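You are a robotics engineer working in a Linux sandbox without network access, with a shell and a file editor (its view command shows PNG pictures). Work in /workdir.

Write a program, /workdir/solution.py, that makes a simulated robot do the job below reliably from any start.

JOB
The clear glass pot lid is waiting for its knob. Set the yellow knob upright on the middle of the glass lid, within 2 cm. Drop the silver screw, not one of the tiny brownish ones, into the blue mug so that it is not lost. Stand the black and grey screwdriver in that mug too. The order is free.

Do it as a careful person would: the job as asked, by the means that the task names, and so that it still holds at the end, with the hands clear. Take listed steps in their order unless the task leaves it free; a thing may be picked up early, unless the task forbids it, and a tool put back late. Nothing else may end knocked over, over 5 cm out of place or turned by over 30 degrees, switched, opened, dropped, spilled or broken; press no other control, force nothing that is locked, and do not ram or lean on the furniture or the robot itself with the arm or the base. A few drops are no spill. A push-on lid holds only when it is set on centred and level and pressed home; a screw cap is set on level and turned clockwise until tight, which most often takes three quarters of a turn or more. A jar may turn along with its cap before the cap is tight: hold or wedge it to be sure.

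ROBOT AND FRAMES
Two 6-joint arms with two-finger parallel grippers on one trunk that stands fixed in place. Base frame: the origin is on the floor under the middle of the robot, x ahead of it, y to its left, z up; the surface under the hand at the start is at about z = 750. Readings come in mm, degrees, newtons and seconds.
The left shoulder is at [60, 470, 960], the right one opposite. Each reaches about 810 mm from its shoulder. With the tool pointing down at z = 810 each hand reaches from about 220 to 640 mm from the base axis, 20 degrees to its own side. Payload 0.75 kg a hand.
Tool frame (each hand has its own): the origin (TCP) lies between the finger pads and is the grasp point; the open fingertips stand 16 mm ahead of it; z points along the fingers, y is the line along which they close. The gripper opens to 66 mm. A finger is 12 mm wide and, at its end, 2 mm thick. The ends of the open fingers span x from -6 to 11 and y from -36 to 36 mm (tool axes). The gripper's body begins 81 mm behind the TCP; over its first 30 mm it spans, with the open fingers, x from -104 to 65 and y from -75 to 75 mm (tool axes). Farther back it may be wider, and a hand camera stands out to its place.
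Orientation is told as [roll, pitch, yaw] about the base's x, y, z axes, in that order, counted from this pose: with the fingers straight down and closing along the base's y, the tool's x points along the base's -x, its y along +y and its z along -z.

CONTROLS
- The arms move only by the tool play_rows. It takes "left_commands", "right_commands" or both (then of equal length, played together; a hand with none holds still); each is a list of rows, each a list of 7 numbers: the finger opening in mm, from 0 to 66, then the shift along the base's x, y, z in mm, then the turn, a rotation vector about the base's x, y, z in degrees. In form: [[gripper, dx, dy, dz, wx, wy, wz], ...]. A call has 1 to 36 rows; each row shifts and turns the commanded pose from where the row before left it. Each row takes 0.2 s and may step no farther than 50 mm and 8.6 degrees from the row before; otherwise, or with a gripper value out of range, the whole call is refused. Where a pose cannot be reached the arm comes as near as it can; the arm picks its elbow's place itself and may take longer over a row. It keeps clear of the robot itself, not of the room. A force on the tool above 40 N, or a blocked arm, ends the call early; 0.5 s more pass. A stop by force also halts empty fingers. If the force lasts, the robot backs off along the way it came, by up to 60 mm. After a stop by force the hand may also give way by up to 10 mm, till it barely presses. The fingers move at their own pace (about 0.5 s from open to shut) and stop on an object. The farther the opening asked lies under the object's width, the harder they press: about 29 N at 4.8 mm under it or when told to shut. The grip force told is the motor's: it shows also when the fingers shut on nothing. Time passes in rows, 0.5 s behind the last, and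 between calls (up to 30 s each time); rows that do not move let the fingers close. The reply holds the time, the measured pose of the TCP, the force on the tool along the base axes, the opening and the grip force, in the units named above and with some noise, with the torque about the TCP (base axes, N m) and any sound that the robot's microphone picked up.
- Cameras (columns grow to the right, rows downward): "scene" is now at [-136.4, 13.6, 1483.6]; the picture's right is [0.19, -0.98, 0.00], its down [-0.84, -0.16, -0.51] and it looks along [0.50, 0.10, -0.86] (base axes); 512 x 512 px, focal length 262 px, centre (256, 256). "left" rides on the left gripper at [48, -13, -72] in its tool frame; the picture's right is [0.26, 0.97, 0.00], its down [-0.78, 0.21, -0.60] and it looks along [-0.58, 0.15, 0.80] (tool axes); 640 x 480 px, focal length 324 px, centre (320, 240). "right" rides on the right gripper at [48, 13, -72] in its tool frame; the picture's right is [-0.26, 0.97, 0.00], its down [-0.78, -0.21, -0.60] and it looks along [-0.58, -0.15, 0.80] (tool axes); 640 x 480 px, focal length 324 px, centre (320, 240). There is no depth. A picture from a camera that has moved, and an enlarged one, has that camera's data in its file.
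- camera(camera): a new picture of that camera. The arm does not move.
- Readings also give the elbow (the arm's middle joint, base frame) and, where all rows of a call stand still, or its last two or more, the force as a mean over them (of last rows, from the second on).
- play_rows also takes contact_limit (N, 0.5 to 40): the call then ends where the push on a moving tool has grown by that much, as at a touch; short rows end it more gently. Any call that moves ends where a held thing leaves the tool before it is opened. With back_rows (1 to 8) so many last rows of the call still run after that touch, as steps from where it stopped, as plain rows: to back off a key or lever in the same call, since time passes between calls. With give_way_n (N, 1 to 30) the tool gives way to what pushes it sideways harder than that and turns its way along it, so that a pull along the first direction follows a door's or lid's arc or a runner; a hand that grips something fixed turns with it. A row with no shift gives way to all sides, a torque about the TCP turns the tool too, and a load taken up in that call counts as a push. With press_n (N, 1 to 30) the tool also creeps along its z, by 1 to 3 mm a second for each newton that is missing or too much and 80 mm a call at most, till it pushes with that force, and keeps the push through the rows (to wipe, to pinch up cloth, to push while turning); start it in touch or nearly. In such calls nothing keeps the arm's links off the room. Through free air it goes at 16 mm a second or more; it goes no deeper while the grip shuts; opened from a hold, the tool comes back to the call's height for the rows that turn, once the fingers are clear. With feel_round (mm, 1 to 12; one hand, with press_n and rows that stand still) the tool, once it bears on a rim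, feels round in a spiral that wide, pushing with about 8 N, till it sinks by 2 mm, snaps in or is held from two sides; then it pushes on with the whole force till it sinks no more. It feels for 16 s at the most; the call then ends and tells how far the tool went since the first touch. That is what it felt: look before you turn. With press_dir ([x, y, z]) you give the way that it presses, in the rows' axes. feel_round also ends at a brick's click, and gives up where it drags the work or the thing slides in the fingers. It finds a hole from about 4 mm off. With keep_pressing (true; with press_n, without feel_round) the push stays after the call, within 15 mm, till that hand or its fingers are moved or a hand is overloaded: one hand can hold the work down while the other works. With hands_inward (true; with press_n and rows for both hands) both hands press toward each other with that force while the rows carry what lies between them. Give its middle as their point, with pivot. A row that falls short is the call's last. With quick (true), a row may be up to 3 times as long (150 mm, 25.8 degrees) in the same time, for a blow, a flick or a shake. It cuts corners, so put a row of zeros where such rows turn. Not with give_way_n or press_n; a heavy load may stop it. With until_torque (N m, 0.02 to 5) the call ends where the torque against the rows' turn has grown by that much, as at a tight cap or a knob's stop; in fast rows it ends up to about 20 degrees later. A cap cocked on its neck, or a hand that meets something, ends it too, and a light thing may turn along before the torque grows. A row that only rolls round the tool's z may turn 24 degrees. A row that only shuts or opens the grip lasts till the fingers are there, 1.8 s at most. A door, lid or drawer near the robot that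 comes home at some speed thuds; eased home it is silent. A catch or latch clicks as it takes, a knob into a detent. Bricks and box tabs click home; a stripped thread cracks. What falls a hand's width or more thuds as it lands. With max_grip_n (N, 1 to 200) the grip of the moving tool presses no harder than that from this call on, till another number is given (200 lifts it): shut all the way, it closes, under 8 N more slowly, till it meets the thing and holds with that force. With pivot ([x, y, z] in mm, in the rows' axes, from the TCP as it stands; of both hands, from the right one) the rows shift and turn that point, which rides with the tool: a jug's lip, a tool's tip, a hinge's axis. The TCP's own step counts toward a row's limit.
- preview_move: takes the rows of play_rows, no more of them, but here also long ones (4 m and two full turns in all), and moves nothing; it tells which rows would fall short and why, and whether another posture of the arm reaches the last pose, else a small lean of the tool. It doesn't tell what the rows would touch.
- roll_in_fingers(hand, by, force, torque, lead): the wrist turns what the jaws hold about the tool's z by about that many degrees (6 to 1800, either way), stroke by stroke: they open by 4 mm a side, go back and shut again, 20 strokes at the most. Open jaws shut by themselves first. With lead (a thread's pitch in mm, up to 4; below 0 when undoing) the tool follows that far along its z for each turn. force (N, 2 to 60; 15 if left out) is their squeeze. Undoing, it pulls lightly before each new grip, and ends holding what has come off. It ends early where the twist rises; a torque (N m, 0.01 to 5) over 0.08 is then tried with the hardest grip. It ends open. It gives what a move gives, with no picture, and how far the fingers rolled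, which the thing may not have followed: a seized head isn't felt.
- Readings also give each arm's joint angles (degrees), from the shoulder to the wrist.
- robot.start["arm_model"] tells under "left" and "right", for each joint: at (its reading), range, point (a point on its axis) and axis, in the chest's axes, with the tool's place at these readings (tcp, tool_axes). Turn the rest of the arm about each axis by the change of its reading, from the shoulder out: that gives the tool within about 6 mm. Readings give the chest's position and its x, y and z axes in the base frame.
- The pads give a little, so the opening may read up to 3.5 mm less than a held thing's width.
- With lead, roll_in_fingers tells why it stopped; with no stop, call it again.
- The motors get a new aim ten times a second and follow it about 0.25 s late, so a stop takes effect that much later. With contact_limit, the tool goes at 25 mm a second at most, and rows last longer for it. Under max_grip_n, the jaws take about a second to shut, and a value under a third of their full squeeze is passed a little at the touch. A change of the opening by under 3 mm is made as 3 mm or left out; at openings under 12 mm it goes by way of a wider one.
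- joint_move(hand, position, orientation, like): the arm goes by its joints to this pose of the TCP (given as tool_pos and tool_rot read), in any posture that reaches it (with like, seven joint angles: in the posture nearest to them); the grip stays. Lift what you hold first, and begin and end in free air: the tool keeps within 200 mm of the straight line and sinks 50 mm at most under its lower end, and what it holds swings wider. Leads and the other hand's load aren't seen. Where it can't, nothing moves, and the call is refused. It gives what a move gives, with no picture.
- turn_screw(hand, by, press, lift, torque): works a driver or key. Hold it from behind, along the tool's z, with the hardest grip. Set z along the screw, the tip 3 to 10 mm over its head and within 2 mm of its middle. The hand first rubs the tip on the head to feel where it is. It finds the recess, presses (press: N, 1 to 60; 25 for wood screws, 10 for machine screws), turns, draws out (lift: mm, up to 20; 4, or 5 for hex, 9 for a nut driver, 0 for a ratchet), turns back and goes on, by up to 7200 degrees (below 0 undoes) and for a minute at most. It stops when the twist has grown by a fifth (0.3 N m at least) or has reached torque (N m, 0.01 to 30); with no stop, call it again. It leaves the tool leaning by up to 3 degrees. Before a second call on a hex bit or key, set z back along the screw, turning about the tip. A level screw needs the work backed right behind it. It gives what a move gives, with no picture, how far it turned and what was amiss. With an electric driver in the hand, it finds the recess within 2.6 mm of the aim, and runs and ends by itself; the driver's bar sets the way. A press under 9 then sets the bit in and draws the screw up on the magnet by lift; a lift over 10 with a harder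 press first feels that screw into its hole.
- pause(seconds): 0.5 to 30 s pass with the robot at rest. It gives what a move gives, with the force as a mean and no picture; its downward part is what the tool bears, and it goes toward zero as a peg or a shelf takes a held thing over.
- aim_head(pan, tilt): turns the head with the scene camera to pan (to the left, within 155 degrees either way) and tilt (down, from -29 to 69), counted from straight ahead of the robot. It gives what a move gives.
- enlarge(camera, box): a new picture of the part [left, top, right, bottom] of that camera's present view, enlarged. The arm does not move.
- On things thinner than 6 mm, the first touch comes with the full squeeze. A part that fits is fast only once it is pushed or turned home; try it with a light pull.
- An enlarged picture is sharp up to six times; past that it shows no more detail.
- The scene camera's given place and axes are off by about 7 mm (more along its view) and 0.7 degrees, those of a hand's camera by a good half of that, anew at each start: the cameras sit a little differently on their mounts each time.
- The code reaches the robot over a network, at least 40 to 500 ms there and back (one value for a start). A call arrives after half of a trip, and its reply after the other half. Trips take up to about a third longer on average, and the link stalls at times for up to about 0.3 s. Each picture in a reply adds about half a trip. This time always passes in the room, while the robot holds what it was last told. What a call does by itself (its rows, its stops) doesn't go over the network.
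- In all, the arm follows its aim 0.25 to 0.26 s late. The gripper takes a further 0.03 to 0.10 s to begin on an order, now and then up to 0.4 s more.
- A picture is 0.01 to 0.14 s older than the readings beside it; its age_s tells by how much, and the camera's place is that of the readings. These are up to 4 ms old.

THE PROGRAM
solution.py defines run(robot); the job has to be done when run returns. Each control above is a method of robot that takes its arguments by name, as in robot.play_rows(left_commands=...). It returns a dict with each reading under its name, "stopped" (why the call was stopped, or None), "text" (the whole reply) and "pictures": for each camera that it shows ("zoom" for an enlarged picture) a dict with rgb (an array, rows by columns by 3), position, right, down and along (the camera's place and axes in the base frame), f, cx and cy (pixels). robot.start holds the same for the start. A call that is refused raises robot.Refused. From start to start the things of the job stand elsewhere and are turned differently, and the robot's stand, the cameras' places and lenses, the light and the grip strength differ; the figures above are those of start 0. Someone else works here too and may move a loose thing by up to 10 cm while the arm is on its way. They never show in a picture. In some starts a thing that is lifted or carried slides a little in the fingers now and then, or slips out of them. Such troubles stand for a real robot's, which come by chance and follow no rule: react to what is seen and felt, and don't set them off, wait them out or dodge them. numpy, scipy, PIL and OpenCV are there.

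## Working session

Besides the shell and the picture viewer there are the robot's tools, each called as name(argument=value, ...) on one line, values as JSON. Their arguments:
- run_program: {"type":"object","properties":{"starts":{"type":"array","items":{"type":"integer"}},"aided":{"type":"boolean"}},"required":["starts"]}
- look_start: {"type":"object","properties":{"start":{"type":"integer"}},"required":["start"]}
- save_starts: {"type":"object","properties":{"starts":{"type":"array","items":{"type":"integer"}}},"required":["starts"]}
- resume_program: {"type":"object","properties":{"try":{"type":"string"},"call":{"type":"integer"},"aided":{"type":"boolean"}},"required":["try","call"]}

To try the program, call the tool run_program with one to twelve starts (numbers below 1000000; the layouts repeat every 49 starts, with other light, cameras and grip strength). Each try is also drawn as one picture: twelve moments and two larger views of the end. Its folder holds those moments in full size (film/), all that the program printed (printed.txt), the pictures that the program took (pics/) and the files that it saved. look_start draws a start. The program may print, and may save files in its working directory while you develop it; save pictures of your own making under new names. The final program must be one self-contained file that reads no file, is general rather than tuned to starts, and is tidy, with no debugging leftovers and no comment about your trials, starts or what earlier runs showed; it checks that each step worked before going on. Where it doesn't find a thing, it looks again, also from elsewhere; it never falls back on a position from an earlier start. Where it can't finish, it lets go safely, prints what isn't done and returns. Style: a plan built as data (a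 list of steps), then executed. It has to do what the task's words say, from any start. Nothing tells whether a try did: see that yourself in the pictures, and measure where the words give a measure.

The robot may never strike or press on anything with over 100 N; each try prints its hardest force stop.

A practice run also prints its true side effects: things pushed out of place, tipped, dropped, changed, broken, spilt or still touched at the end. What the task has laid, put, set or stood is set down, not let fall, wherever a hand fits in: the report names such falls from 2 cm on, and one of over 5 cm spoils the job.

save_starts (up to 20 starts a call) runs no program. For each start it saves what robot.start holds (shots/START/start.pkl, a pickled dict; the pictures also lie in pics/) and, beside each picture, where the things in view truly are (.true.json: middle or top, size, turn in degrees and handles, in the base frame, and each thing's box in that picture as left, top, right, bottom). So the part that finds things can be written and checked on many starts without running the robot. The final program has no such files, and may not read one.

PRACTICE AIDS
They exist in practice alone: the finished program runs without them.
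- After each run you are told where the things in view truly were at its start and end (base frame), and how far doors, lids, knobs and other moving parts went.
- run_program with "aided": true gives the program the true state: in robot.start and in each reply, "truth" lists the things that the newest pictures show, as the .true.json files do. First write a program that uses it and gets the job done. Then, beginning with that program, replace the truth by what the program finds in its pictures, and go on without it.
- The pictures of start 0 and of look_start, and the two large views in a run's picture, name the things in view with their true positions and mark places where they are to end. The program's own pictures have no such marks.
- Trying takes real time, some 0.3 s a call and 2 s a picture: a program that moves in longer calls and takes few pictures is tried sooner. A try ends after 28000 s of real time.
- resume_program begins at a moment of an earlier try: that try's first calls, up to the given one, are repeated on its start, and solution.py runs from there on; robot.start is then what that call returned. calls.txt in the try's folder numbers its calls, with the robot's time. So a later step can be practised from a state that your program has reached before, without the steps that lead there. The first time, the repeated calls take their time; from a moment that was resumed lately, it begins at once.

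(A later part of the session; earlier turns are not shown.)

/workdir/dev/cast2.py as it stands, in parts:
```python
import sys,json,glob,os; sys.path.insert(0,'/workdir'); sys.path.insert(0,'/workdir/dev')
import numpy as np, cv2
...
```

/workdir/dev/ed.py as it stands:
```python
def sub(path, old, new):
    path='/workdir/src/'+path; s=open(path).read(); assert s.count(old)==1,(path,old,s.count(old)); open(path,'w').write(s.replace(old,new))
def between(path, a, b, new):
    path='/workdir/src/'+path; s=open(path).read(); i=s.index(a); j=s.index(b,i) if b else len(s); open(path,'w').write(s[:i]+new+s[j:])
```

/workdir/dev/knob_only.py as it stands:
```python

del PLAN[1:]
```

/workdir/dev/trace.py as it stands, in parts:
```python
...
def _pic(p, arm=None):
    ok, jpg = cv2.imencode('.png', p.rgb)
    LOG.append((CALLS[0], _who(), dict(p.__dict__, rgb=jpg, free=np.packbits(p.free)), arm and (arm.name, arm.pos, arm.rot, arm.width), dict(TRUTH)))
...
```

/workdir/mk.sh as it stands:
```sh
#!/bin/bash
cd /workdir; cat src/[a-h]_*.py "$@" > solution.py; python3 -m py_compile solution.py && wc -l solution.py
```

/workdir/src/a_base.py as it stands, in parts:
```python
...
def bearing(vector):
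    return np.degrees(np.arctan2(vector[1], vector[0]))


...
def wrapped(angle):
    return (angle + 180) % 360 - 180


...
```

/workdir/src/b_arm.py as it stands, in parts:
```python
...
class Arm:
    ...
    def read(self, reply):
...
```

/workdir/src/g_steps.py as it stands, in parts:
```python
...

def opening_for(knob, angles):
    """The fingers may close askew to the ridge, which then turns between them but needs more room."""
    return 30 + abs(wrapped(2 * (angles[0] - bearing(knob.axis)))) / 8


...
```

```bash
cd /workdir && ./mk.sh; d=$(ls -d runs/*_start2120 | tail -1); cut -c1-220 $d/trace.txt | grep -v "refused posture" | head -70
```

```text
1420 solution.py
   [13] mount left [1.4 1.4 1.3]
   [21] mount right [-1.5 -4.6  3.8]
   [28] find_lid [489.5 196.5 752. ] ax [0. 0. 1.] s0.99 v1.00
   [28] find_knob [203. 293. 753.] ax [ 0.4 -0.9  0. ] s0.34 v0.34
   choose left 0.0 [-30   0   0]
   choose left 51.0 [159.3  15.    0. ]
   [33] find_knob [227. 305. 753.] ax [ 0.4 -0.9  0. ] s0.92 v1.00
   choose left 11.9 [161.  10.   0.]
   [41] find_knob [225. 303. 753.] ax [ 0.4 -0.9  0. ] s0.92 v1.00
   [43] find_knob [222. 301. 753.] ax [ 0.5 -0.9  0. ] s0.86 v1.00
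   [49] touch None [222.7 299.9 786.2] z/lag/F 786.3/1/5 786.0/2/14 786.0/3/14 786.2/0/3
      [51] true lid knob [216.0, 292.0, 762.0] yaw -58.0 tilt 0
   [51] grip left 0 -> 0.0 at [223.6 299.1 789.1]
   pinch shift (tool axes) [ 0.1 -0.1 -1.4] width 0.0
Setback: the fingers missed the knob.
   [53] grip left 14 -> 14.0 at [223.7 299.  789.2]
   [62] find_lid [489.5 196.5 752. ] ax [0. 0. 1.] s0.99 v1.00
   [62] find_knob [203. 288. 753.] ax [ 0.4 -0.9  0. ] s0.34 v0.34
   choose left 0.0 [-30   0   0]
   choose left 39.4 [160.  20.   0.]
   [67] find_knob [227. 300. 753.] ax [ 0.5 -0.9  0. ] s0.84 v1.00
   choose left 15.5 [164.8   5.    0. ]
   [75] find_knob [224. 297. 753.] ax [ 0.5 -0.9  0. ] s0.95 v1.00
   [77] find_knob [221. 294. 753.] ax [ 0.5 -0.8  0. ] s0.92 v1.00
   [83] touch None [221.3 292.5 785.5] z/lag/F 789.1/-0/-1 785.8/1/10 785.5/2/14 785.5/-0/6
      [85] true lid knob [217.0, 287.0, 762.0] yaw -60.0 tilt 0
   [85] grip left 0 -> 0.0 at [221.9 292.  789. ]
   pinch shift (tool axes) [ 0.9  1.1 -1.5] width 0.0
Setback: the fingers missed the knob.
   [87] grip left 14 -> 14.0 at [222.1 291.9 789. ]
   [96] find_lid [489.5 196.5 752. ] ax [0. 0. 1.] s0.99 v1.00
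   [96] find_knob [204. 284. 753.] ax [ 0.5 -0.9  0. ] s0.36 v0.36
   choose left 0.0 [-30   0   0]
   choose left 30.8 [164.3  20.    0. ]
   [101] find_knob [228. 296. 753.] ax [ 0.5 -0.9  0. ] s0.86 v1.00
   choose left 19.5 [163.8   5.    0. ]
   [121] find_knob [225. 292. 753.] ax [ 0.5 -0.9  0. ] s0.95 v1.00
   [123] find_knob [223. 290. 753.] ax [ 0.5 -0.9  0. ] s0.91 v1.00
   [129] touch None [224.4 287.2 785.4] z/lag/F 789.0/-0/-1 785.7/1/8 785.6/2/12 785.3/3/15 785.4/0/5
      [131] true lid knob [221.0, 289.0, 762.0] yaw -62.0 tilt 0
   [131] grip left 0 -> 0.0 at [224.3 285.7 788.7]
   pinch shift (tool axes) [-0.   0.8 -0.7] width 0.0
Setback: the fingers missed the knob.
      [133] true lid knob [222.0, 292.0, 762.0] yaw -62.0 tilt 0
   [133] grip left 14 -> 14.0 at [224.2 285.3 788.9]
   [142] find_lid [491.  196.5 752. ] ax [0. 0. 1.] s0.99 v1.00
   [142] find_knob [209. 288. 753.] ax [ 0.4 -0.9  0. ] s0.40 v0.43
   choose left 0.0 [-30   0   0]
   choose left 44.6 [157.3  15.    0. ]
   [147] find_knob [233. 299. 753.] ax [ 0.4 -0.9  0. ] s0.90 v1.00
   choose left 8.9 [130.7  15.   10. ]
   [160] find_knob [231. 298. 753.] ax [ 0.5 -0.9  0. ] s0.86 v1.00
   [162] find_knob [229. 295. 753.] ax [ 0.5 -0.9  0. ] s0.82 v1.00
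   [176] touch None [232.6 294.5 775.2] z/lag/F 777.3/0/-2 775.4/-1/-0 775.1/0/2 775.1/2/7 775.0/3/10 774.9/4/14 775.2/0/-0
      [178] true lid knob [228.0, 294.0, 763.0] yaw -49.0 tilt 2
   [178] grip left 0 -> 13.3 at [232.6 294.4 778.1]
   pinch shift (tool axes) [-0.2  0.  -0.9] width 13.3
      [180] true lid knob [227.0, 294.0, 789.0] yaw -49.0 tilt 11
      [181] true lid knob [226.0, 294.0, 807.0] yaw -49.0 tilt 11
   choose left 0.0 [-30  15   0]
      [183] true lid knob [447.0, 225.0, 807.0] yaw 150.0 tilt 3
   [185] find_lid [504.5 196.5 752. ] ax [0. 0. 1.] s0.45 v0.44
   choose left 0.0 [-30  15   0]
      [187] true lid knob [461.0, 224.0, 807.0] yaw 150.0 tilt 3
   [188] find_lid [507.5 196.5 752. ] ax [0. 0. 1.] s0.50 v0.49
      [189] true lid knob [509.0, 200.0, 812.0] yaw 150.0 tilt 3
      [190] true lid knob [508.0, 200.0, 796.0] yaw 150.0 tilt 3
      [192] true lid knob [508.0, 200.0, 791.0] yaw 150.0 tilt 3
      [194] true lid knob [509.0, 200.0, 786.0] yaw 150.0 tilt 3
   [199] touch None [507.3 196.  800.6] z/lag/F 806.3/1/-0 802.2/-1/-0 800.6/-0/-1 801.0/3/0 800.7/5/3 800.6/7/4 800.6/-0/-1
```

```bash
cd /workdir && python3 - <<'EOF'
import sys,glob,os; sys.path.insert(0,'/workdir/dev')
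from ed import sub
f=[os.path.basename(f) for f in glob.glob('/workdir/src/*.py') if 'def opening_for' in open(f).read()][0]
sub(f,'''    return 30 + abs(wrapped(2 * (angles[0] - bearing(knob.axis)))) / 8
''','''    askew = abs(wrapped(2 * (angles[0] - bearing(knob.axis)))) / 2
    return float(np.interp(askew, [0, 30, 45], [30, 39, 48]))
''')
EOF
sed -i "s/cv2.imencode('.png', p.rgb)/cv2.imencode('.png', np.uint8(p.rgb))/" dev/trace.py; ./mk.sh dev/trace.py dev/knob_only.py
```

```text
1496 solution.py
```

run_program(starts=[2120,2121,2071,2072,2022,2023,2169,2218], aided=true)

```text
start 2120: the program ran to its end; ended at 141 s after 154 calls; force stops 0; side effects: none; picture: runs/056_start2120/film.png
truly, at the start (base frame, mm): lid knob middle [216.0, 297.0, 762.0], turned -62.0 degrees; glass lid middle [508.0, 198.0, 761.0], turned -1.0 degrees; mug middle [445.0, -178.0, 797.0], turned 139.0 degrees; cross-head screwdriver middle [300.0, -102.0, 762.0], turned 0.0 degrees; round base cover middle [591.0, -8.0, 848.0], turned -90.0 degrees; black screw middle [591.0, -8.0, 844.0], turned -90.0 degrees; electric pot middle [560.0, -9.0, 802.0], turned -90.0 degrees; pot switch middle [620.0, 73.0, 826.0], turned to -12.0 degrees (shut -12.0, open 12.0); lid latch middle [763.0, -159.0, 922.0], turned to -0.0 degrees (shut 0.0, open 60.0)
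truly, at the end (base frame, mm): lid knob middle [509.0, 201.0, 783.0], turned 151.0 degrees; glass lid middle [508.0, 198.0, 761.0], turned -1.0 degrees; mug middle [445.0, -178.0, 797.0], turned 139.0 degrees; cross-head screwdriver middle [300.0, -102.0, 762.0], turned 0.0 degrees; power bank middle [466.0, 580.0, 762.0], turned -85.0 degrees; microfibre cloth middle [546.0, -430.0, 772.0], its own corners [[576.0, -342.0, 753.0], [658.0, -510.0, 757.0], [516.0, -510.0, 759.0], [488.0, -350.0, 753.0]], 38% lying open; click pen middle [572.0, 480.0, 758.0], turned -104.0 degrees
truly, parts that move: pot switch turns from -12 (shut) to 12 (open) degrees: -12 at the start, -12 to -12 on the way, -12 at the end; lid latch turns from 0 (shut) to 60 (open) degrees: -0 at the start, -0 to -0 on the way, -0 at the end; power bank button slides from 0 (shut) to 1 (open) mm: -0 at the start, -0 to -0 on the way, -0 at the end; pen button slides from 0 (shut) to 5 (open) mm: -0 at the start, -0 to -0 on the way, -0 at the end; cook lever slides from 0 (shut) to 12 (open) mm: -0 at the start, -0 to -0 on the way, -0 at the end
Setback: the knob is not where it was.

start 2121: the program ran to its end; ended at 127 s after 96 calls; force stops 0; side effects: none; picture: runs/056_start2121/film.png
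truly, at the start (base frame, mm): lid knob middle [217.0, 359.0, 762.0], turned -51.0 degrees; glass lid middle [518.0, 210.0, 761.0], turned 160.0 degrees; silver screw middle [392.0, 150.0, 757.0], turned -14.0 degrees; mug middle [443.0, -189.0, 797.0], turned 25.0 degrees; cross-head screwdriver middle [300.0, -102.0, 762.0], turned 0.0 degrees; round base cover middle [591.0, -8.0, 848.0], turned -90.0 degrees; black screw middle [591.0, -8.0, 844.0], turned -90.0 degrees; electric pot middle [560.0, -9.0, 802.0], turned -90.0 degrees; pot switch middle [620.0, 73.0, 826.0], turned to -12.0 degrees (shut -12.0, open 12.0); lid latch middle [763.0, -159.0, 922.0], turned to -0.0 degrees (shut 0.0, open 60.0)
truly, at the end (base frame, mm): lid knob middle [526.0, 208.0, 783.0], turned 152.0 degrees; glass lid middle [518.0, 210.0, 761.0], turned 160.0 degrees; mug middle [443.0, -189.0, 797.0], turned 25.0 degrees; cross-head screwdriver middle [300.0, -102.0, 762.0], turned 0.0 degrees; power bank middle [466.0, 579.0, 762.0], turned -85.0 degrees; microfibre cloth middle [546.0, -430.0, 772.0], its own corners [[576.0, -342.0, 753.0], [658.0, -510.0, 757.0], [516.0, -511.0, 759.0], [488.0, -350.0, 753.0]], 38% lying open; click pen middle [572.0, 480.0, 758.0], turned -104.0 degrees
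truly, parts that move: pot switch turns from -12 (shut) to 12 (open) degrees: -12 at the start, -12 to -12 on the way, -12 at the end; lid latch turns from 0 (shut) to 60 (open) degrees: -0 at the start, -0 to -0 on the way, -0 at the end; power bank button slides from 0 (shut) to 1 (open) mm: -0 at the start, -0 to -0 on the way, -0 at the end; pen button slides from 0 (shut) to 5 (open) mm: -0 at the start, -0 to -0 on the way, -0 at the end

start 2071: the program ran to its end; ended at 147 s after 104 calls; force stops 0; side effects: none; picture: runs/056_start2071/film.png
truly, at the start (base frame, mm): lid knob middle [216.0, 297.0, 762.0], turned -62.0 degrees; glass lid middle [508.0, 198.0, 761.0], turned -1.0 degrees; silver screw middle [260.0, 118.0, 757.0], turned -110.0 degrees; mug middle [445.0, -178.0, 797.0], turned 139.0 degrees; cross-head screwdriver middle [300.0, -102.0, 762.0], turned 0.0 degrees; round base cover middle [591.0, -8.0, 848.0], turned -90.0 degrees; black screw middle [591.0, -8.0, 844.0], turned -90.0 degrees; electric pot middle [560.0, -9.0, 802.0], turned -90.0 degrees; pot switch middle [620.0, 73.0, 826.0], turned to -12.0 degrees (shut -12.0, open 12.0); lid latch middle [763.0, -159.0, 922.0], turned to -0.0 degrees (shut 0.0, open 60.0)
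truly, at the end (base frame, mm): lid knob middle [507.0, 202.0, 783.0], turned 150.0 degrees; glass lid middle [508.0, 198.0, 761.0], turned -1.0 degrees; mug middle [445.0, -178.0, 797.0], turned 139.0 degrees; cross-head screwdriver middle [300.0, -102.0, 762.0], turned 0.0 degrees; power bank middle [466.0, 580.0, 762.0], turned -85.0 degrees; microfibre cloth middle [546.0, -430.0, 772.0], its own corners [[576.0, -342.0, 753.0], [658.0, -510.0, 757.0], [516.0, -510.0, 759.0], [488.0, -350.0, 753.0]], 38% lying open; click pen middle [572.0, 480.0, 758.0], turned -104.0 degrees
truly, parts that move: pot switch turns from -12 (shut) to 12 (open) degrees: -12 at the start, -12 to -12 on the way, -12 at the end; lid latch turns from 0 (shut) to 60 (open) degrees: -0 at the start, -0 to -0 on the way, -0 at the end; power bank button slides from 0 (shut) to 1 (open) mm: -0 at the start, -0 to -0 on the way, -0 at the end; pen button slides from 0 (shut) to 5 (open) mm: -0 at the start, -0 to -0 on the way, -0 at the end; cook lever slides from 0 (shut) to 12 (open) mm: -0 at the start, -0 to -0 on the way, -0 at the end

start 2072: the program ran to its end; ended at 138 s after 95 calls; force stops 0; side effects: none; picture: runs/056_start2072/film.png
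truly, at the start (base frame, mm): lid knob middle [217.0, 359.0, 762.0], turned -51.0 degrees; glass lid middle [518.0, 210.0, 761.0], turned 160.0 degrees; silver screw middle [392.0, 150.0, 757.0], turned -14.0 degrees; mug middle [443.0, -189.0, 797.0], turned 25.0 degrees; cross-head screwdriver middle [300.0, -102.0, 762.0], turned 0.0 degrees; round base cover middle [591.0, -8.0, 848.0], turned -90.0 degrees; black screw middle [591.0, -8.0, 844.0], turned -90.0 degrees; electric pot middle [560.0, -9.0, 802.0], turned -90.0 degrees; click pen middle [572.0, 480.0, 758.0], turned -104.0 degrees; lid latch middle [763.0, -159.0, 922.0], turned to -0.0 degrees (shut 0.0, open 60.0); power bank middle [466.0, 579.0, 762.0], turned -85.0 degrees
truly, at the end (base frame, mm): lid knob middle [526.0, 205.0, 783.0], turned 152.0 degrees; glass lid middle [518.0, 210.0, 761.0], turned 160.0 degrees; mug middle [443.0, -189.0, 797.0], turned 25.0 degrees; cross-head screwdriver middle [300.0, -102.0, 762.0], turned 0.0 degrees; power bank middle [466.0, 579.0, 762.0], turned -85.0 degrees; microfibre cloth middle [546.0, -430.0, 772.0], its own corners [[576.0, -342.0, 753.0], [658.0, -510.0, 757.0], [516.0, -511.0, 759.0], [488.0, -350.0, 753.0]], 38% lying open; click pen middle [572.0, 480.0, 758.0], turned -104.0 degrees
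truly, parts that move: lid latch turns from 0 (shut) to 60 (open) degrees: -0 at the start, -0 to -0 on the way, -0 at the end; power bank button slides from 0 (shut) to 1 (open) mm: -0 at the start, -0 to -0 on the way, -0 at the end; pen button slides from 0 (shut) to 5 (open) mm: -0 at the start, -0 to -0 on the way, -0 at the end

start 2022: the program ran to its end; ended at 189 s after 157 calls; force stops 0; side effects: none; picture: runs/056_start2022/film.png
truly, at the start (base frame, mm): lid knob middle [216.0, 297.0, 762.0], turned -62.0 degrees; glass lid middle [508.0, 198.0, 761.0], turned -1.0 degrees; silver screw middle [260.0, 118.0, 757.0], turned -110.0 degrees; mug middle [445.0, -178.0, 797.0], turned 139.0 degrees; cross-head screwdriver middle [300.0, -102.0, 762.0], turned 0.0 degrees; round base cover middle [591.0, -8.0, 848.0], turned -90.0 degrees; electric pot middle [560.0, -9.0, 802.0], turned -90.0 degrees
truly, at the end (base frame, mm): lid knob middle [513.0, 199.0, 783.0], turned 150.0 degrees; glass lid middle [508.0, 198.0, 761.0], turned -1.0 degrees; mug middle [445.0, -178.0, 797.0], turned 139.0 degrees; cross-head screwdriver middle [300.0, -102.0, 762.0], turned 0.0 degrees; power bank middle [466.0, 579.0, 762.0], turned -85.0 degrees; microfibre cloth middle [546.0, -430.0, 772.0], its own corners [[576.0, -342.0, 753.0], [658.0, -510.0, 757.0], [516.0, -511.0, 759.0], [488.0, -350.0, 753.0]], 38% lying open; click pen middle [572.0, 480.0, 758.0], turned -104.0 degrees
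truly, parts that move: power bank button slides from 0 (shut) to 1 (open) mm: -0 at the start, -0 to -0 on the way, -0 at the end; pen button slides from 0 (shut) to 5 (open) mm: -0 at the start, -0 to -0 on the way, -0 at the end; cook lever slides from 0 (shut) to 12 (open) mm: -0 at the start, -0 to -0 on the way, -0 at the end; lid latch turns from 0 (shut) to 60 (open) degrees: -0 at the start, -0 to -0 on the way, -0 at the end; pot switch turns from -12 (shut) to 12 (open) degrees: -12 at the start, -12 to -12 on the way, -12 at the end

start 2023: the program ran to its end; ended at 227 s after 149 calls; force stops 0; side effects: none; picture: runs/056_start2023/film.png
truly, at the start (base frame, mm): lid knob middle [217.0, 359.0, 762.0], turned -51.0 degrees; glass lid middle [518.0, 210.0, 761.0], turned 160.0 degrees; silver screw middle [392.0, 150.0, 757.0], turned -14.0 degrees; mug middle [443.0, -189.0, 797.0], turned 25.0 degrees; cross-head screwdriver middle [300.0, -102.0, 762.0], turned 0.0 degrees; round base cover middle [591.0, -8.0, 848.0], turned -90.0 degrees; electric pot middle [560.0, -9.0, 802.0], turned -90.0 degrees; pot switch middle [620.0, 73.0, 826.0], turned to -12.0 degrees (shut -12.0, open 12.0)
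truly, at the end (base frame, mm): lid knob middle [520.0, 209.0, 783.0], turned 152.0 degrees; glass lid middle [518.0, 210.0, 761.0], turned 160.0 degrees; mug middle [443.0, -189.0, 797.0], turned 25.0 degrees; cross-head screwdriver middle [300.0, -102.0, 762.0], turned 0.0 degrees; power bank middle [466.0, 579.0, 762.0], turned -85.0 degrees; microfibre cloth middle [546.0, -430.0, 772.0], its own corners [[576.0, -342.0, 753.0], [658.0, -510.0, 757.0], [516.0, -511.0, 759.0], [488.0, -350.0, 753.0]], 38% lying open; click pen middle [572.0, 480.0, 758.0], turned -104.0 degrees
truly, parts that move: pot switch turns from -12 (shut) to 12 (open) degrees: -12 at the start, -12 to -12 on the way, -12 at the end; power bank button slides from 0 (shut) to 1 (open) mm: -0 at the start, -0 to -0 on the way, -0 at the end; pen button slides from 0 (shut) to 5 (open) mm: -0 at the start, -0 to -0 on the way, -0 at the end; cook lever slides from 0 (shut) to 12 (open) mm: -0 at the start, -0 to -0 on the way, -0 at the end; lid latch turns from 0 (shut) to 60 (open) degrees: -0 at the start, -0 to -0 on the way, -0 at the end

start 2169: the program ran to its end; ended at 153 s after 113 calls; force stops 0; side effects: none; picture: runs/056_start2169/film.png
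truly, at the start (base frame, mm): lid knob middle [216.0, 297.0, 762.0], turned -62.0 degrees; glass lid middle [508.0, 198.0, 761.0], turned -1.0 degrees; mug middle [445.0, -178.0, 797.0], turned 139.0 degrees; cross-head screwdriver middle [300.0, -102.0, 762.0], turned 0.0 degrees; round base cover middle [591.0, -8.0, 848.0], turned -90.0 degrees; black screw middle [591.0, -8.0, 844.0], turned -90.0 degrees; electric pot middle [560.0, -9.0, 802.0], turned -90.0 degrees; pot switch middle [620.0, 73.0, 826.0], turned to -12.0 degrees (shut -12.0, open 12.0); lid latch middle [763.0, -159.0, 922.0], turned to -0.0 degrees (shut 0.0, open 60.0)
truly, at the end (base frame, mm): lid knob middle [518.0, 195.0, 783.0], turned 150.0 degrees; glass lid middle [508.0, 198.0, 761.0], turned -1.0 degrees; mug middle [445.0, -178.0, 797.0], turned 139.0 degrees; cross-head screwdriver middle [300.0, -102.0, 762.0], turned 0.0 degrees; power bank middle [466.0, 580.0, 762.0], turned -85.0 degrees; microfibre cloth middle [546.0, -430.0, 772.0], its own corners [[576.0, -342.0, 753.0], [658.0, -510.0, 757.0], [516.0, -510.0, 759.0], [488.0, -350.0, 753.0]], 38% lying open; click pen middle [572.0, 480.0, 758.0], turned -104.0 degrees
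truly, parts that move: pot switch turns from -12 (shut) to 12 (open) degrees: -12 at the start, -12 to -12 on the way, -12 at the end; lid latch turns from 0 (shut) to 60 (open) degrees: -0 at the start, -0 to -0 on the way, -0 at the end; power bank button slides from 0 (shut) to 1 (open) mm: -0 at the start, -0 to -0 on the way, -0 at the end; pen button slides from 0 (shut) to 5 (open) mm: -0 at the start, -0 to -0 on the way, -0 at the end; cook lever slides from 0 (shut) to 12 (open) mm: -0 at the start, -0 to -0 on the way, -0 at the end

start 2218: the program ran to its end; ended at 124 s after 96 calls; force stops 0; side effects: none; picture: runs/056_start2218/film.png
truly, at the start (base frame, mm): lid knob middle [216.0, 297.0, 762.0], turned -62.0 degrees; glass lid middle [508.0, 198.0, 761.0], turned -1.0 degrees; silver screw middle [260.0, 118.0, 757.0], turned -110.0 degrees; mug middle [445.0, -178.0, 797.0], turned 139.0 degrees; cross-head screwdriver middle [300.0, -102.0, 762.0], turned 0.0 degrees; round base cover middle [591.0, -8.0, 848.0], turned -90.0 degrees; pot switch middle [620.0, 73.0, 826.0], turned to -12.0 degrees (shut -12.0, open 12.0); electric pot middle [560.0, -9.0, 802.0], turned -90.0 degrees
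truly, at the end (base frame, mm): lid knob middle [517.0, 196.0, 783.0], turned 151.0 degrees; glass lid middle [508.0, 198.0, 761.0], turned -1.0 degrees; mug middle [445.0, -178.0, 797.0], turned 139.0 degrees; cross-head screwdriver middle [300.0, -102.0, 762.0], turned 0.0 degrees; power bank middle [466.0, 580.0, 762.0], turned -85.0 degrees; microfibre cloth middle [546.0, -430.0, 772.0], its own corners [[576.0, -342.0, 753.0], [658.0, -510.0, 757.0], [516.0, -510.0, 759.0], [488.0, -350.0, 753.0]], 38% lying open; click pen middle [572.0, 480.0, 758.0], turned -104.0 degrees
truly, parts that move: pot switch turns from -12 (shut) to 12 (open) degrees: -12 at the start, -12 to -12 on the way, -12 at the end; power bank button slides from 0 (shut) to 1 (open) mm: -0 at the start, -0 to -0 on the way, -0 at the end; pen button slides from 0 (shut) to 5 (open) mm: -0 at the start, -0 to -0 on the way, -0 at the end
```

```bash
cd /workdir && ./mk.sh; for s in 2120 2121 2071 2072 2022 2023 2169 2218; do d=$(ls -d runs/*_start$s | tail -1); echo "== $s"; grep -E "choose|grip left 0|Setback|touch" $d/trace.txt | cut -c1-70 | awk 'NR>2' | grep -v "choose left 0.0" | head -9; done
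```

```text
1421 solution.py
== 2120
   choose left 24.4 [160.4  10.    0. ]
Setback: the knob is not where it was.
   choose left 64.5 [153.8  20.    0. ]
   choose left 25.7 [149.6  15.    0. ]
   [125] touch None [225.6 224.8 771.2] z/lag/F 774.2/0/-0 771.8/-0/-1
   [127] grip left 0 -> 12.0 at [226.3 223.6 775.2]
   [144] touch None [508.5 196.1 807.3] z/lag/F 775.3/0/-3 808.9/1/-1 
== 2121
   choose left 9.2 [139.6  15.   10. ]
   [64] touch None [227.7 361.8 773.6] z/lag/F 774.5/-1/-1 774.6/0/1 7
   [66] grip left 0 -> 13.7 at [228.  361.5 776.6]
   [86] touch None [519.9 206.9 803.3] z/lag/F 807.9/1/-1 805.3/1/-2 8
== 2071
   choose left 24.7 [161.  10.   0.]
   [70] touch None [217.4 299.7 771.2] z/lag/F 772.9/0/-2 771.7/0/-0 7
   [72] grip left 0 -> 12.2 at [217.  299.6 775.1]
   [94] touch None [511.3 196.5 797.3] z/lag/F 803.3/2/0 802.0/3/0 797
== 2072
   choose left 11.2 [140.  20.  10.]
   [62] touch None [226.4 362.3 774.3] z/lag/F 775.4/-0/-2 774.6/-0/-2
   [64] grip left 0 -> 13.3 at [227.6 362.3 777.8]
   [85] touch None [519.8 203.4 805.2] z/lag/F 808.7/0/-2 806.1/0/-2 8
== 2022
   choose left 24.2 [161.4  10.    0. ]
   [70] touch None [222.1 297.4 771.3] z/lag/F 774.6/-0/-1 773.5/-0/-3
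   [72] grip left 0 -> 11.9 at [223.1 296.1 774.7]
   [94] touch None [509.7 196.1 796.8] z/lag/F 800.5/-0/-0 800.1/1/-0 
   [124] touch None [535.1 186.7 795.6] z/lag/F 800.3/1/-0 796.7/-0/-2
   [126] grip left 0 -> 11.9 at [535.7 187.1 798.1]
   [147] touch None [517.4 195.6 800.4] z/lag/F 803.0/-0/1 801.1/0/-1 
== 2023
   choose left 9.2 [140.2  15.   10. ]
   [63] touch None [226.  358.8 774.4] z/lag/F 775.9/-0/-1 774.8/-0/-2
   [65] grip left 0 -> 13.2 at [226.7 358.2 777.7]
   [86] touch None [519.  204.7 803.7] z/lag/F 805.4/-1/-2 804.2/-0/-2
   [116] touch None [536.7 198.4 794.3] z/lag/F 798.7/0/-0 796.6/0/0 7
   [118] grip left 0 -> 12.0 at [537.1 198.2 796.7]
   [139] touch None [527.6 202.5 797.1] z/lag/F 802.3/1/1 799.9/1/-0 7
== 2169
   choose left 24.3 [158.7  10.    0. ]
   [80] touch None [223.  299.6 771.7] z/lag/F 773.6/-1/-4 772.1/-1/-3
   [82] grip left 0 -> 11.9 at [224.2 298.6 774.6]
   [103] touch None [506.9 197.5 796.7] z/lag/F 801.3/-0/-1 798.9/-0/0
== 2218
   choose left 25.2 [161.8  10.    0. ]
   [63] touch None [223.3 297.7 771.4] z/lag/F 773.8/0/-4 771.7/-1/-4 
   [65] grip left 0 -> 11.9 at [223.7 297.2 775.3]
   [86] touch None [509.1 197.2 796.9] z/lag/F 800.6/-0/-2 798.7/0/-2 
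```

```bash
cd /workdir && ./mk.sh && cp solution.py final_candidate_5.py && python3 -m pyflakes solution.py 2>&1 | head; grep -n "truth\|pickle\|open(" solution.py
```

```text
1421 solution.py
python3.13: No module named pyflakes
```

run_program(starts=[2989,2990,2991,2992,2993,2994,2995,2996,2997,2998,2999,3000])

```text
start 2989: the program ran to its end; ended at 291 s after 207 calls; force stops 0; side effects: none; picture: runs/057_start2989/film.png
truly, at the start (base frame, mm): lid knob middle [293.0, 435.0, 762.0], turned 167.0 degrees; glass lid middle [431.0, 197.0, 761.0], turned -88.0 degrees; silver screw middle [352.0, -23.0, 757.0], turned -56.0 degrees; mug middle [389.0, -221.0, 797.0], turned 7.0 degrees; cross-head screwdriver middle [300.0, -102.0, 762.0], turned 0.0 degrees; round base cover middle [591.0, -8.0, 848.0], turned -90.0 degrees; pot switch middle [620.0, 73.0, 826.0], turned to -12.0 degrees (shut -12.0, open 12.0); electric pot middle [560.0, -9.0, 802.0], turned -90.0 degrees
truly, at the end (base frame, mm): lid knob middle [432.0, 192.0, 783.0], turned 152.0 degrees; glass lid middle [431.0, 197.0, 761.0], turned -88.0 degrees; mug middle [389.0, -221.0, 797.0], turned 7.0 degrees; cross-head screwdriver middle [373.0, -193.0, 865.0], turned 0.0 degrees; power bank middle [466.0, 579.0, 762.0], turned -85.0 degrees; microfibre cloth middle [546.0, -430.0, 772.0], its own corners [[576.0, -342.0, 753.0], [658.0, -510.0, 757.0], [516.0, -511.0, 759.0], [488.0, -350.0, 753.0]], 38% lying open; click pen middle [572.0, 480.0, 758.0], turned -104.0 degrees
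truly, parts that move: pot switch turns from -12 (shut) to 12 (open) degrees: -12 at the start, -12 to -12 on the way, -12 at the end; power bank button slides from 0 (shut) to 1 (open) mm: -0 at the start, -0 to -0 on the way, -0 at the end; pen button slides from 0 (shut) to 5 (open) mm: -0 at the start, -0 to -0 on the way, -0 at the end; lid latch turns from 0 (shut) to 60 (open) degrees: -0 at the start, -0 to -0 on the way, -0 at the end
Done: the knob stands on the middle of the lid
Done: the silver screw is in the mug
Done: the screwdriver stands in the mug

start 2990: the program ran to its end; ended at 251 s after 204 calls; force stops 0; side effects: none; picture: runs/057_start2990/film.png
truly, at the start (base frame, mm): lid knob middle [455.0, 317.0, 762.0], turned 137.0 degrees; glass lid middle [584.0, 181.0, 761.0], turned 87.0 degrees; silver screw middle [357.0, 197.0, 757.0], turned 71.0 degrees; mug middle [410.0, -108.0, 797.0], turned -90.0 degrees; cross-head screwdriver middle [300.0, -102.0, 762.0], turned 0.0 degrees; round base cover middle [591.0, -8.0, 848.0], turned -90.0 degrees; black screw middle [591.0, -8.0, 844.0], turned -90.0 degrees; electric pot middle [560.0, -9.0, 802.0], turned -90.0 degrees; lid latch middle [763.0, -159.0, 922.0], turned to -0.0 degrees (shut 0.0, open 60.0)
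truly, at the end (base frame, mm): lid knob middle [584.0, 178.0, 783.0], turned 154.0 degrees; glass lid middle [584.0, 181.0, 761.0], turned 87.0 degrees; silver screw middle [430.0, -89.0, 760.0], turned -61.0 degrees; mug middle [411.0, -108.0, 797.0], turned -89.0 degrees; cross-head screwdriver middle [409.0, -59.0, 867.0], turned 9.0 degrees; power bank middle [466.0, 579.0, 762.0], turned -85.0 degrees; microfibre cloth middle [546.0, -430.0, 772.0], its own corners [[576.0, -342.0, 753.0], [658.0, -510.0, 757.0], [516.0, -511.0, 759.0], [488.0, -350.0, 753.0]], 38% lying open; click pen middle [572.0, 480.0, 758.0], turned -104.0 degrees
truly, parts that move: lid latch turns from 0 (shut) to 60 (open) degrees: -0 at the start, -0 to -0 on the way, -0 at the end; power bank button slides from 0 (shut) to 1 (open) mm: -0 at the start, -0 to -0 on the way, -0 at the end; pen button slides from 0 (shut) to 5 (open) mm: -0 at the start, -0 to -0 on the way, -0 at the end; pot switch turns from -12 (shut) to 12 (open) degrees: -12 at the start, -12 to -12 on the way, -12 at the end; cook lever slides from 0 (shut) to 12 (open) mm: -0 at the start, -0 to -0 on the way, -0 at the end
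Done: the knob stands on the middle of the lid
Done: the silver screw is in the mug
Done: the screwdriver stands in the mug

start 2991: the program ran to its end; ended at 499 s after 316 calls; force stops 0; side effects: none; picture: runs/057_start2991/film.png
truly, at the start (base frame, mm): lid knob middle [332.0, 211.0, 762.0], turned 159.0 degrees; glass lid middle [587.0, 182.0, 761.0], turned -1.0 degrees; mug middle [439.0, -190.0, 797.0], turned 60.0 degrees; cross-head screwdriver middle [350.0, -102.0, 762.0], turned 0.0 degrees; round base cover middle [641.0, -8.0, 848.0], turned -90.0 degrees; black screw middle [641.0, -8.0, 844.0], turned -90.0 degrees; electric pot middle [610.0, -9.0, 802.0], turned -90.0 degrees
truly, at the end (base frame, mm): lid knob middle [592.0, 176.0, 783.0], turned 156.0 degrees; glass lid middle [587.0, 182.0, 761.0], turned -1.0 degrees; silver screw middle [432.0, -211.0, 760.0], turned 124.0 degrees; mug middle [439.0, -190.0, 797.0], turned 60.0 degrees; cross-head screwdriver middle [456.0, -187.0, 870.0], turned 19.0 degrees; power bank middle [516.0, 580.0, 762.0], turned -85.0 degrees; microfibre cloth middle [596.0, -430.0, 772.0], its own corners [[626.0, -342.0, 753.0], [708.0, -510.0, 757.0], [566.0, -510.0, 759.0], [538.0, -350.0, 753.0]], 38% lying open; click pen middle [622.0, 480.0, 758.0], turned -104.0 degrees
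truly, parts that move: power bank button slides from 0 (shut) to 1 (open) mm: -0 at the start, -0 to -0 on the way, -0 at the end; pot switch turns from -12 (shut) to 12 (open) degrees: -12 at the start, -12 to -12 on the way, -12 at the end; cook lever slides from 0 (shut) to 12 (open) mm: -0 at the start, -0 to -0 on the way, -0 at the end; lid latch turns from 0 (shut) to 60 (open) degrees: -0 at the start, -0 to -0 on the way, -0 at the end
Setback: the screwdriver and the mug are not both in view.
Done: the knob stands on the middle of the lid
Done: the silver screw is in the mug
Done: the screwdriver stands in the mug

start 2992: the program ran to its end; ended at 412 s after 291 calls; force stops 0; side effects: none; picture: runs/057_start2992/film.png
truly, at the start (base frame, mm): lid knob middle [421.0, 326.0, 762.0], turned -41.0 degrees; glass lid middle [634.0, 225.0, 761.0], turned 131.0 degrees; silver screw middle [418.0, 159.0, 757.0], turned -1.0 degrees; mug middle [575.0, -176.0, 797.0], turned 173.0 degrees; cross-head screwdriver middle [400.0, -102.0, 762.0], turned 0.0 degrees; power bank middle [566.0, 579.0, 762.0], turned -85.0 degrees
truly, at the end (base frame, mm): lid knob middle [637.0, 224.0, 783.0], turned -30.0 degrees; glass lid middle [634.0, 225.0, 761.0], turned 131.0 degrees; silver screw middle [593.0, -167.0, 760.0], turned 77.0 degrees; mug middle [575.0, -176.0, 797.0], turned 173.0 degrees; cross-head screwdriver middle [584.0, -207.0, 867.0], turned -9.0 degrees; power bank middle [566.0, 579.0, 762.0], turned -85.0 degrees
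truly, parts that move: power bank button slides from 0 (shut) to 1 (open) mm: -0 at the start, -0 to -0 on the way, -0 at the end; pot switch turns from -12 (shut) to 12 (open) degrees: -12 at the start, -12 to -12 on the way, -12 at the end; lid latch turns from 0 (shut) to 60 (open) degrees: -0 at the start, -0 to -0 on the way, -0 at the end; cook lever slides from 0 (shut) to 12 (open) mm: -0 at the start, -0 to -0 on the way, -0 at the end; rice cooker lid turns from 0 (shut) to 93 (open) degrees: -0 at the start, -0 to -0 on the way, -0 at the end
Setback: the knob is not where it was.
Done: the knob stands on the middle of the lid
Done: the silver screw is in the mug
Done: the screwdriver stands in the mug

start 2993: the program ran to its end; ended at 326 s after 263 calls; force stops 0; side effects: none; picture: runs/057_start2993/film.png
truly, at the start (base frame, mm): lid knob middle [292.0, 302.0, 762.0], turned -112.0 degrees; glass lid middle [628.0, 244.0, 761.0], turned 56.0 degrees; silver screw middle [376.0, 186.0, 757.0], turned -12.0 degrees; mug middle [456.0, -180.0, 797.0], turned 103.0 degrees; cross-head screwdriver middle [350.0, -102.0, 762.0], turned 0.0 degrees; round base cover middle [641.0, -8.0, 848.0], turned -90.0 degrees; electric pot middle [610.0, -9.0, 802.0], turned -90.0 degrees; pot switch middle [670.0, 73.0, 826.0], turned to -12.0 degrees (shut -12.0, open 12.0)
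truly, at the end (base frame, mm): lid knob middle [623.0, 244.0, 783.0], turned -18.0 degrees; glass lid middle [628.0, 244.0, 761.0], turned 56.0 degrees; silver screw middle [455.0, -195.0, 760.0], turned -66.0 degrees; mug middle [455.0, -180.0, 797.0], turned 101.0 degrees; cross-head screwdriver middle [487.0, -202.0, 870.0], turned 3.0 degrees; power bank middle [516.0, 580.0, 762.0], turned -85.0 degrees; microfibre cloth middle [596.0, -430.0, 772.0], its own corners [[626.0, -342.0, 753.0], [708.0, -510.0, 757.0], [566.0, -510.0, 759.0], [538.0, -350.0, 753.0]], 38% lying open; click pen middle [622.0, 480.0, 758.0], turned -104.0 degrees
truly, parts that move: pot switch turns from -12 (shut) to 12 (open) degrees: -12 at the start, -12 to -12 on the way, -12 at the end; power bank button slides from 0 (shut) to 1 (open) mm: -0 at the start, -0 to -0 on the way, -0 at the end; cook lever slides from 0 (shut) to 12 (open) mm: -0 at the start, -0 to -0 on the way, -0 at the end
Done: the knob stands on the middle of the lid
Done: the silver screw is in the mug
Done: the screwdriver stands in the mug

start 2994: the program ran to its end; ended at 304 s after 214 calls; force stops 0; side effects: none; picture: runs/057_start2994/film.png
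truly, at the start (base frame, mm): lid knob middle [462.0, 374.0, 762.0], turned -34.0 degrees; glass lid middle [433.0, 156.0, 761.0], turned -95.0 degrees; silver screw middle [375.0, -17.0, 757.0], turned 55.0 degrees; mug middle [449.0, -236.0, 797.0], turned -12.0 degrees; cross-head screwdriver middle [350.0, -152.0, 762.0], turned 0.0 degrees; round base cover middle [641.0, -58.0, 848.0], turned -90.0 degrees; pot switch middle [670.0, 23.0, 826.0], turned to -12.0 degrees (shut -12.0, open 12.0); electric pot middle [610.0, -59.0, 802.0], turned -90.0 degrees
truly, at the end (base frame, mm): lid knob middle [439.0, 154.0, 783.0], turned -49.0 degrees; glass lid middle [433.0, 156.0, 761.0], turned -95.0 degrees; silver screw middle [433.0, -225.0, 761.0], turned 96.0 degrees; mug middle [448.0, -235.0, 797.0], turned -13.0 degrees; cross-head screwdriver middle [462.0, -239.0, 871.0], turned 6.0 degrees; power bank middle [516.0, 530.0, 762.0], turned -85.0 degrees; microfibre cloth middle [596.0, -480.0, 772.0], its own corners [[626.0, -392.0, 753.0], [708.0, -560.0, 757.0], [566.0, -560.0, 759.0], [538.0, -400.0, 753.0]], 38% lying open; click pen middle [622.0, 430.0, 758.0], turned -104.0 degrees
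truly, parts that move: pot switch turns from -12 (shut) to 12 (open) degrees: -12 at the start, -12 to -12 on the way, -12 at the end; power bank button slides from 0 (shut) to 1 (open) mm: -0 at the start, -0 to -0 on the way, -0 at the end; pen button slides from 0 (shut) to 5 (open) mm: -0 at the start, -0 to -0 on the way, -0 at the end
Done: the knob stands on the middle of the lid
Done: the silver screw is in the mug
Done: the screwdriver stands in the mug

start 2995: the program ran to its end; ended at 374 s after 282 calls; force stops 0; side effects: none; picture: runs/057_start2995/film.png
truly, at the start (base frame, mm): lid knob middle [414.0, 359.0, 762.0], turned -146.0 degrees; glass lid middle [571.0, 204.0, 761.0], turned 5.0 degrees; silver screw middle [531.0, 80.0, 757.0], turned 131.0 degrees; mug middle [510.0, -158.0, 797.0], turned -90.0 degrees; cross-head screwdriver middle [400.0, -152.0, 762.0], turned 0.0 degrees; power bank middle [566.0, 530.0, 762.0], turned -85.0 degrees; click pen middle [672.0, 430.0, 758.0], turned -104.0 degrees; round base cover middle [691.0, -58.0, 848.0], turned -90.0 degrees; power bank button middle [576.0, 587.0, 775.0], slid to -0.0 (shut 0.0, open 1.0); electric pot middle [660.0, -59.0, 802.0], turned -90.0 degrees
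truly, at the end (base frame, mm): lid knob middle [575.0, 202.0, 783.0], turned 147.0 degrees; glass lid middle [571.0, 204.0, 761.0], turned 5.0 degrees; silver screw middle [534.0, -131.0, 760.0], turned -52.0 degrees; mug middle [510.0, -158.0, 797.0], turned -90.0 degrees; cross-head screwdriver middle [527.0, -117.0, 869.0], turned -4.0 degrees; power bank middle [566.0, 530.0, 762.0], turned -85.0 degrees
truly, parts that move: power bank button slides from 0 (shut) to 1 (open) mm: -0 at the start, -0 to -0 on the way, -0 at the end; pen button slides from 0 (shut) to 5 (open) mm: -0 at the start, -0 to -0 on the way, -0 at the end; pot switch turns from -12 (shut) to 12 (open) degrees: -12 at the start, -12 to -12 on the way, -12 at the end; cook lever slides from 0 (shut) to 12 (open) mm: -0 at the start, -0 to -0 on the way, -0 at the end; lid latch turns from 0 (shut) to 60 (open) degrees: -0 at the start, -0 to -0 on the way, -0 at the end
Done: the knob stands on the middle of the lid
Done: the silver screw is in the mug
Done: the screwdriver stands in the mug

start 2996: the program ran to its end; ended at 304 s after 249 calls; force stops 0; side effects: none; picture: runs/057_start2996/film.png
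truly, at the start (base frame, mm): lid knob middle [364.0, 306.0, 762.0], turned -39.0 degrees; glass lid middle [557.0, 274.0, 761.0], turned 158.0 degrees; silver screw middle [428.0, 74.0, 757.0], turned 138.0 degrees; mug middle [460.0, -58.0, 797.0], turned -90.0 degrees; cross-head screwdriver middle [350.0, -52.0, 762.0], turned 0.0 degrees; round base cover middle [641.0, 42.0, 848.0], turned -90.0 degrees; electric pot middle [610.0, 41.0, 802.0], turned -90.0 degrees
truly, at the end (base frame, mm): lid knob middle [557.0, 270.0, 783.0], turned -14.0 degrees; glass lid middle [557.0, 274.0, 761.0], turned 158.0 degrees; silver screw middle [468.0, -46.0, 760.0], turned -140.0 degrees; mug middle [460.0, -58.0, 797.0], turned -90.0 degrees; cross-head screwdriver middle [447.0, -11.0, 871.0], turned 7.0 degrees; power bank middle [516.0, 629.0, 762.0], turned -85.0 degrees; microfibre cloth middle [596.0, -380.0, 772.0], its own corners [[626.0, -292.0, 753.0], [708.0, -460.0, 757.0], [566.0, -461.0, 759.0], [538.0, -300.0, 753.0]], 38% lying open; click pen middle [622.0, 530.0, 758.0], turned -104.0 degrees
truly, parts that move: power bank button slides from 0 (shut) to 1 (open) mm: -0 at the start, -0 to -0 on the way, -0 at the end; pot switch turns from -12 (shut) to 12 (open) degrees: -12 at the start, -12 to -12 on the way, -12 at the end; lid latch turns from 0 (shut) to 60 (open) degrees: -0 at the start, -0 to -0 on the way, -0 at the end; cook lever slides from 0 (shut) to 12 (open) mm: -0 at the start, -0 to -0 on the way, -0 at the end
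Setback: the knob is not where it was.
Done: the knob stands on the middle of the lid
Done: the silver screw is in the mug
Done: the screwdriver stands in the mug

start 2997: the program ran to its end; ended at 433 s after 297 calls; force stops 0; side effects: none; picture: runs/057_start2997/film.png
truly, at the start (base frame, mm): lid knob middle [416.0, 455.0, 762.0], turned -48.0 degrees; glass lid middle [561.0, 265.0, 761.0], turned -125.0 degrees; silver screw middle [348.0, 248.0, 757.0], turned 57.0 degrees; mug middle [469.0, -165.0, 797.0], turned 149.0 degrees; cross-head screwdriver middle [350.0, -52.0, 762.0], turned 0.0 degrees; round base cover middle [641.0, 42.0, 848.0], turned -90.0 degrees; black screw middle [641.0, 42.0, 844.0], turned -90.0 degrees; electric pot middle [610.0, 41.0, 802.0], turned -90.0 degrees
truly, at the end (base frame, mm): lid knob middle [560.0, 263.0, 783.0], turned -18.0 degrees; glass lid middle [561.0, 265.0, 761.0], turned -125.0 degrees; silver screw middle [487.0, -173.0, 761.0], turned 124.0 degrees; mug middle [469.0, -165.0, 797.0], turned 149.0 degrees; cross-head screwdriver middle [462.0, -195.0, 874.0], turned -6.0 degrees; power bank middle [516.0, 629.0, 762.0], turned -85.0 degrees; microfibre cloth middle [596.0, -380.0, 772.0], its own corners [[626.0, -292.0, 753.0], [708.0, -460.0, 757.0], [566.0, -461.0, 759.0], [538.0, -300.0, 753.0]], 38% lying open; click pen middle [622.0, 530.0, 758.0], turned -104.0 degrees
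truly, parts that move: power bank button slides from 0 (shut) to 1 (open) mm: -0 at the start, -0 to -0 on the way, -0 at the end; pen button slides from 0 (shut) to 5 (open) mm: -0 at the start, -0 to -0 on the way, -0 at the end; pot switch turns from -12 (shut) to 12 (open) degrees: -12 at the start, -12 to -12 on the way, -12 at the end; lid latch turns from 0 (shut) to 60 (open) degrees: -0 at the start, -0 to -0 on the way, -0 at the end; cook lever slides from 0 (shut) to 12 (open) mm: -0 at the start, -0 to -0 on the way, -0 at the end
Done: the knob stands on the middle of the lid
Done: the silver screw is in the mug
Done: the screwdriver stands in the mug

start 2998: the program ran to its end; ended at 375 s after 300 calls; force stops 0; side effects: none; picture: runs/057_start2998/film.png
truly, at the start (base frame, mm): lid knob middle [367.0, 259.0, 762.0], turned -148.0 degrees; glass lid middle [530.0, 268.0, 761.0], turned -107.0 degrees; silver screw middle [485.0, 96.0, 757.0], turned -8.0 degrees; mug middle [495.0, -212.0, 797.0], turned -80.0 degrees; cross-head screwdriver middle [350.0, -102.0, 762.0], turned 0.0 degrees; round base cover middle [641.0, -8.0, 848.0], turned -90.0 degrees; electric pot middle [610.0, -9.0, 802.0], turned -90.0 degrees; pot switch middle [670.0, 73.0, 826.0], turned to -12.0 degrees (shut -12.0, open 12.0)
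truly, at the end (base frame, mm): lid knob middle [531.0, 270.0, 783.0], turned 149.0 degrees; glass lid middle [530.0, 268.0, 761.0], turned -107.0 degrees; silver screw middle [496.0, -196.0, 763.0], turned 27.0 degrees; mug middle [495.0, -212.0, 797.0], turned -80.0 degrees; cross-head screwdriver middle [487.0, -163.0, 873.0], turned -25.0 degrees; power bank middle [516.0, 580.0, 762.0], turned -85.0 degrees; microfibre cloth middle [596.0, -430.0, 772.0], its own corners [[626.0, -342.0, 753.0], [708.0, -510.0, 757.0], [566.0, -510.0, 759.0], [538.0, -350.0, 753.0]], 38% lying open; click pen middle [622.0, 480.0, 758.0], turned -104.0 degrees
truly, parts that move: pot switch turns from -12 (shut) to 12 (open) degrees: -12 at the start, -12 to -12 on the way, -12 at the end; power bank button slides from 0 (shut) to 1 (open) mm: -0 at the start, -0 to -0 on the way, -0 at the end; lid latch turns from 0 (shut) to 60 (open) degrees: -0 at the start, -0 to -0 on the way, -0 at the end; cook lever slides from 0 (shut) to 12 (open) mm: -0 at the start, -0 to -0 on the way, -0 at the end; rice cooker lid turns from 0 (shut) to 93 (open) degrees: -0 at the start, -0 to -0 on the way, -0 at the end
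Setback: the screw is not where it was.
Done: the knob stands on the middle of the lid
Done: the silver screw is in the mug
Done: the screwdriver stands in the mug

start 2999: the program ran to its end; ended at 394 s after 274 calls; force stops 0; side effects: none; picture: runs/057_start2999/film.png
truly, at the start (base frame, mm): lid knob middle [378.0, 448.0, 762.0], turned -180.0 degrees; glass lid middle [593.0, 226.0, 761.0], turned 118.0 degrees; silver screw middle [467.0, 63.0, 757.0], turned 35.0 degrees; mug middle [552.0, -212.0, 797.0], turned -68.0 degrees; cross-head screwdriver middle [350.0, -102.0, 762.0], turned 0.0 degrees; round base cover middle [641.0, -8.0, 848.0], turned -90.0 degrees; electric pot middle [610.0, -9.0, 802.0], turned -90.0 degrees
truly, at the end (base frame, mm): lid knob middle [597.0, 226.0, 783.0], turned 151.0 degrees; glass lid middle [593.0, 226.0, 761.0], turned 118.0 degrees; silver screw middle [561.0, -185.0, 764.0], turned -91.0 degrees; mug middle [550.0, -207.0, 797.0], turned -77.0 degrees; cross-head screwdriver middle [532.0, -216.0, 868.0], turned -27.0 degrees; power bank middle [516.0, 579.0, 762.0], turned -85.0 degrees; microfibre cloth middle [596.0, -430.0, 772.0], its own corners [[626.0, -342.0, 753.0], [708.0, -510.0, 757.0], [566.0, -511.0, 759.0], [538.0, -350.0, 753.0]], 38% lying open; click pen middle [622.0, 480.0, 758.0], turned -104.0 degrees
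truly, parts that move: power bank button slides from 0 (shut) to 1 (open) mm: -0 at the start, -0 to -0 on the way, -0 at the end; pen button slides from 0 (shut) to 5 (open) mm: -0 at the start, -0 to -0 on the way, -0 at the end; cook lever slides from 0 (shut) to 12 (open) mm: -0 at the start, -0 to -0 on the way, -0 at the end; pot switch turns from -12 (shut) to 12 (open) degrees: -12 at the start, -12 to -12 on the way, -12 at the end; rice cooker lid turns from 0 (shut) to 93 (open) degrees: -0 at the start, -0 to -0 on the way, -0 at the end; lid latch turns from 0 (shut) to 60 (open) degrees: -0 at the start, -0 to -0 on the way, -0 at the end
Done: the knob stands on the middle of the lid
Done: the silver screw is in the mug
Done: the screwdriver stands in the mug

start 3000: the program ran to its end; ended at 519 s after 404 calls; force stops 0; side effects: none; picture: runs/057_start3000/film.png
truly, at the start (base frame, mm): lid knob middle [300.0, 351.0, 762.0], turned -37.0 degrees; glass lid middle [556.0, 269.0, 761.0], turned -90.0 degrees; mug middle [544.0, -213.0, 797.0], turned -75.0 degrees; cross-head screwdriver middle [350.0, -102.0, 762.0], turned 0.0 degrees; round base cover middle [641.0, -8.0, 848.0], turned -90.0 degrees; electric pot middle [610.0, -9.0, 802.0], turned -90.0 degrees; pot switch middle [670.0, 73.0, 826.0], turned to -12.0 degrees (shut -12.0, open 12.0)
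truly, at the end (base frame, mm): lid knob middle [558.0, 268.0, 783.0], turned -15.0 degrees; glass lid middle [556.0, 269.0, 761.0], turned -90.0 degrees; silver screw middle [545.0, -192.0, 760.0], turned 163.0 degrees; mug middle [544.0, -213.0, 797.0], turned -75.0 degrees; cross-head screwdriver middle [560.0, -175.0, 865.0], turned -47.0 degrees; power bank middle [516.0, 579.0, 762.0], turned -85.0 degrees; microfibre cloth middle [596.0, -430.0, 772.0], its own corners [[626.0, -342.0, 753.0], [708.0, -510.0, 757.0], [566.0, -511.0, 759.0], [538.0, -350.0, 753.0]], 38% lying open; click pen middle [622.0, 480.0, 758.0], turned -104.0 degrees
truly, parts that move: pot switch turns from -12 (shut) to 12 (open) degrees: -12 at the start, -12 to -12 on the way, -12 at the end; power bank button slides from 0 (shut) to 1 (open) mm: -0 at the start, -0 to -0 on the way, -0 at the end; cook lever slides from 0 (shut) to 12 (open) mm: -0 at the start, -0 to -0 on the way, -0 at the end; rice cooker lid turns from 0 (shut) to 93 (open) degrees: -0 at the start, -0 to -0 on the way, -0 at the end; lid latch turns from 0 (shut) to 60 (open) degrees: -0 at the start, -0 to -0 on the way, -0 at the end
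Setback: the screw is not where it was.
Setback: the fingers would not settle around the screw.
Done: the knob stands on the middle of the lid
Done: the silver screw is in the mug
Done: the screwdriver stands in the mug
```

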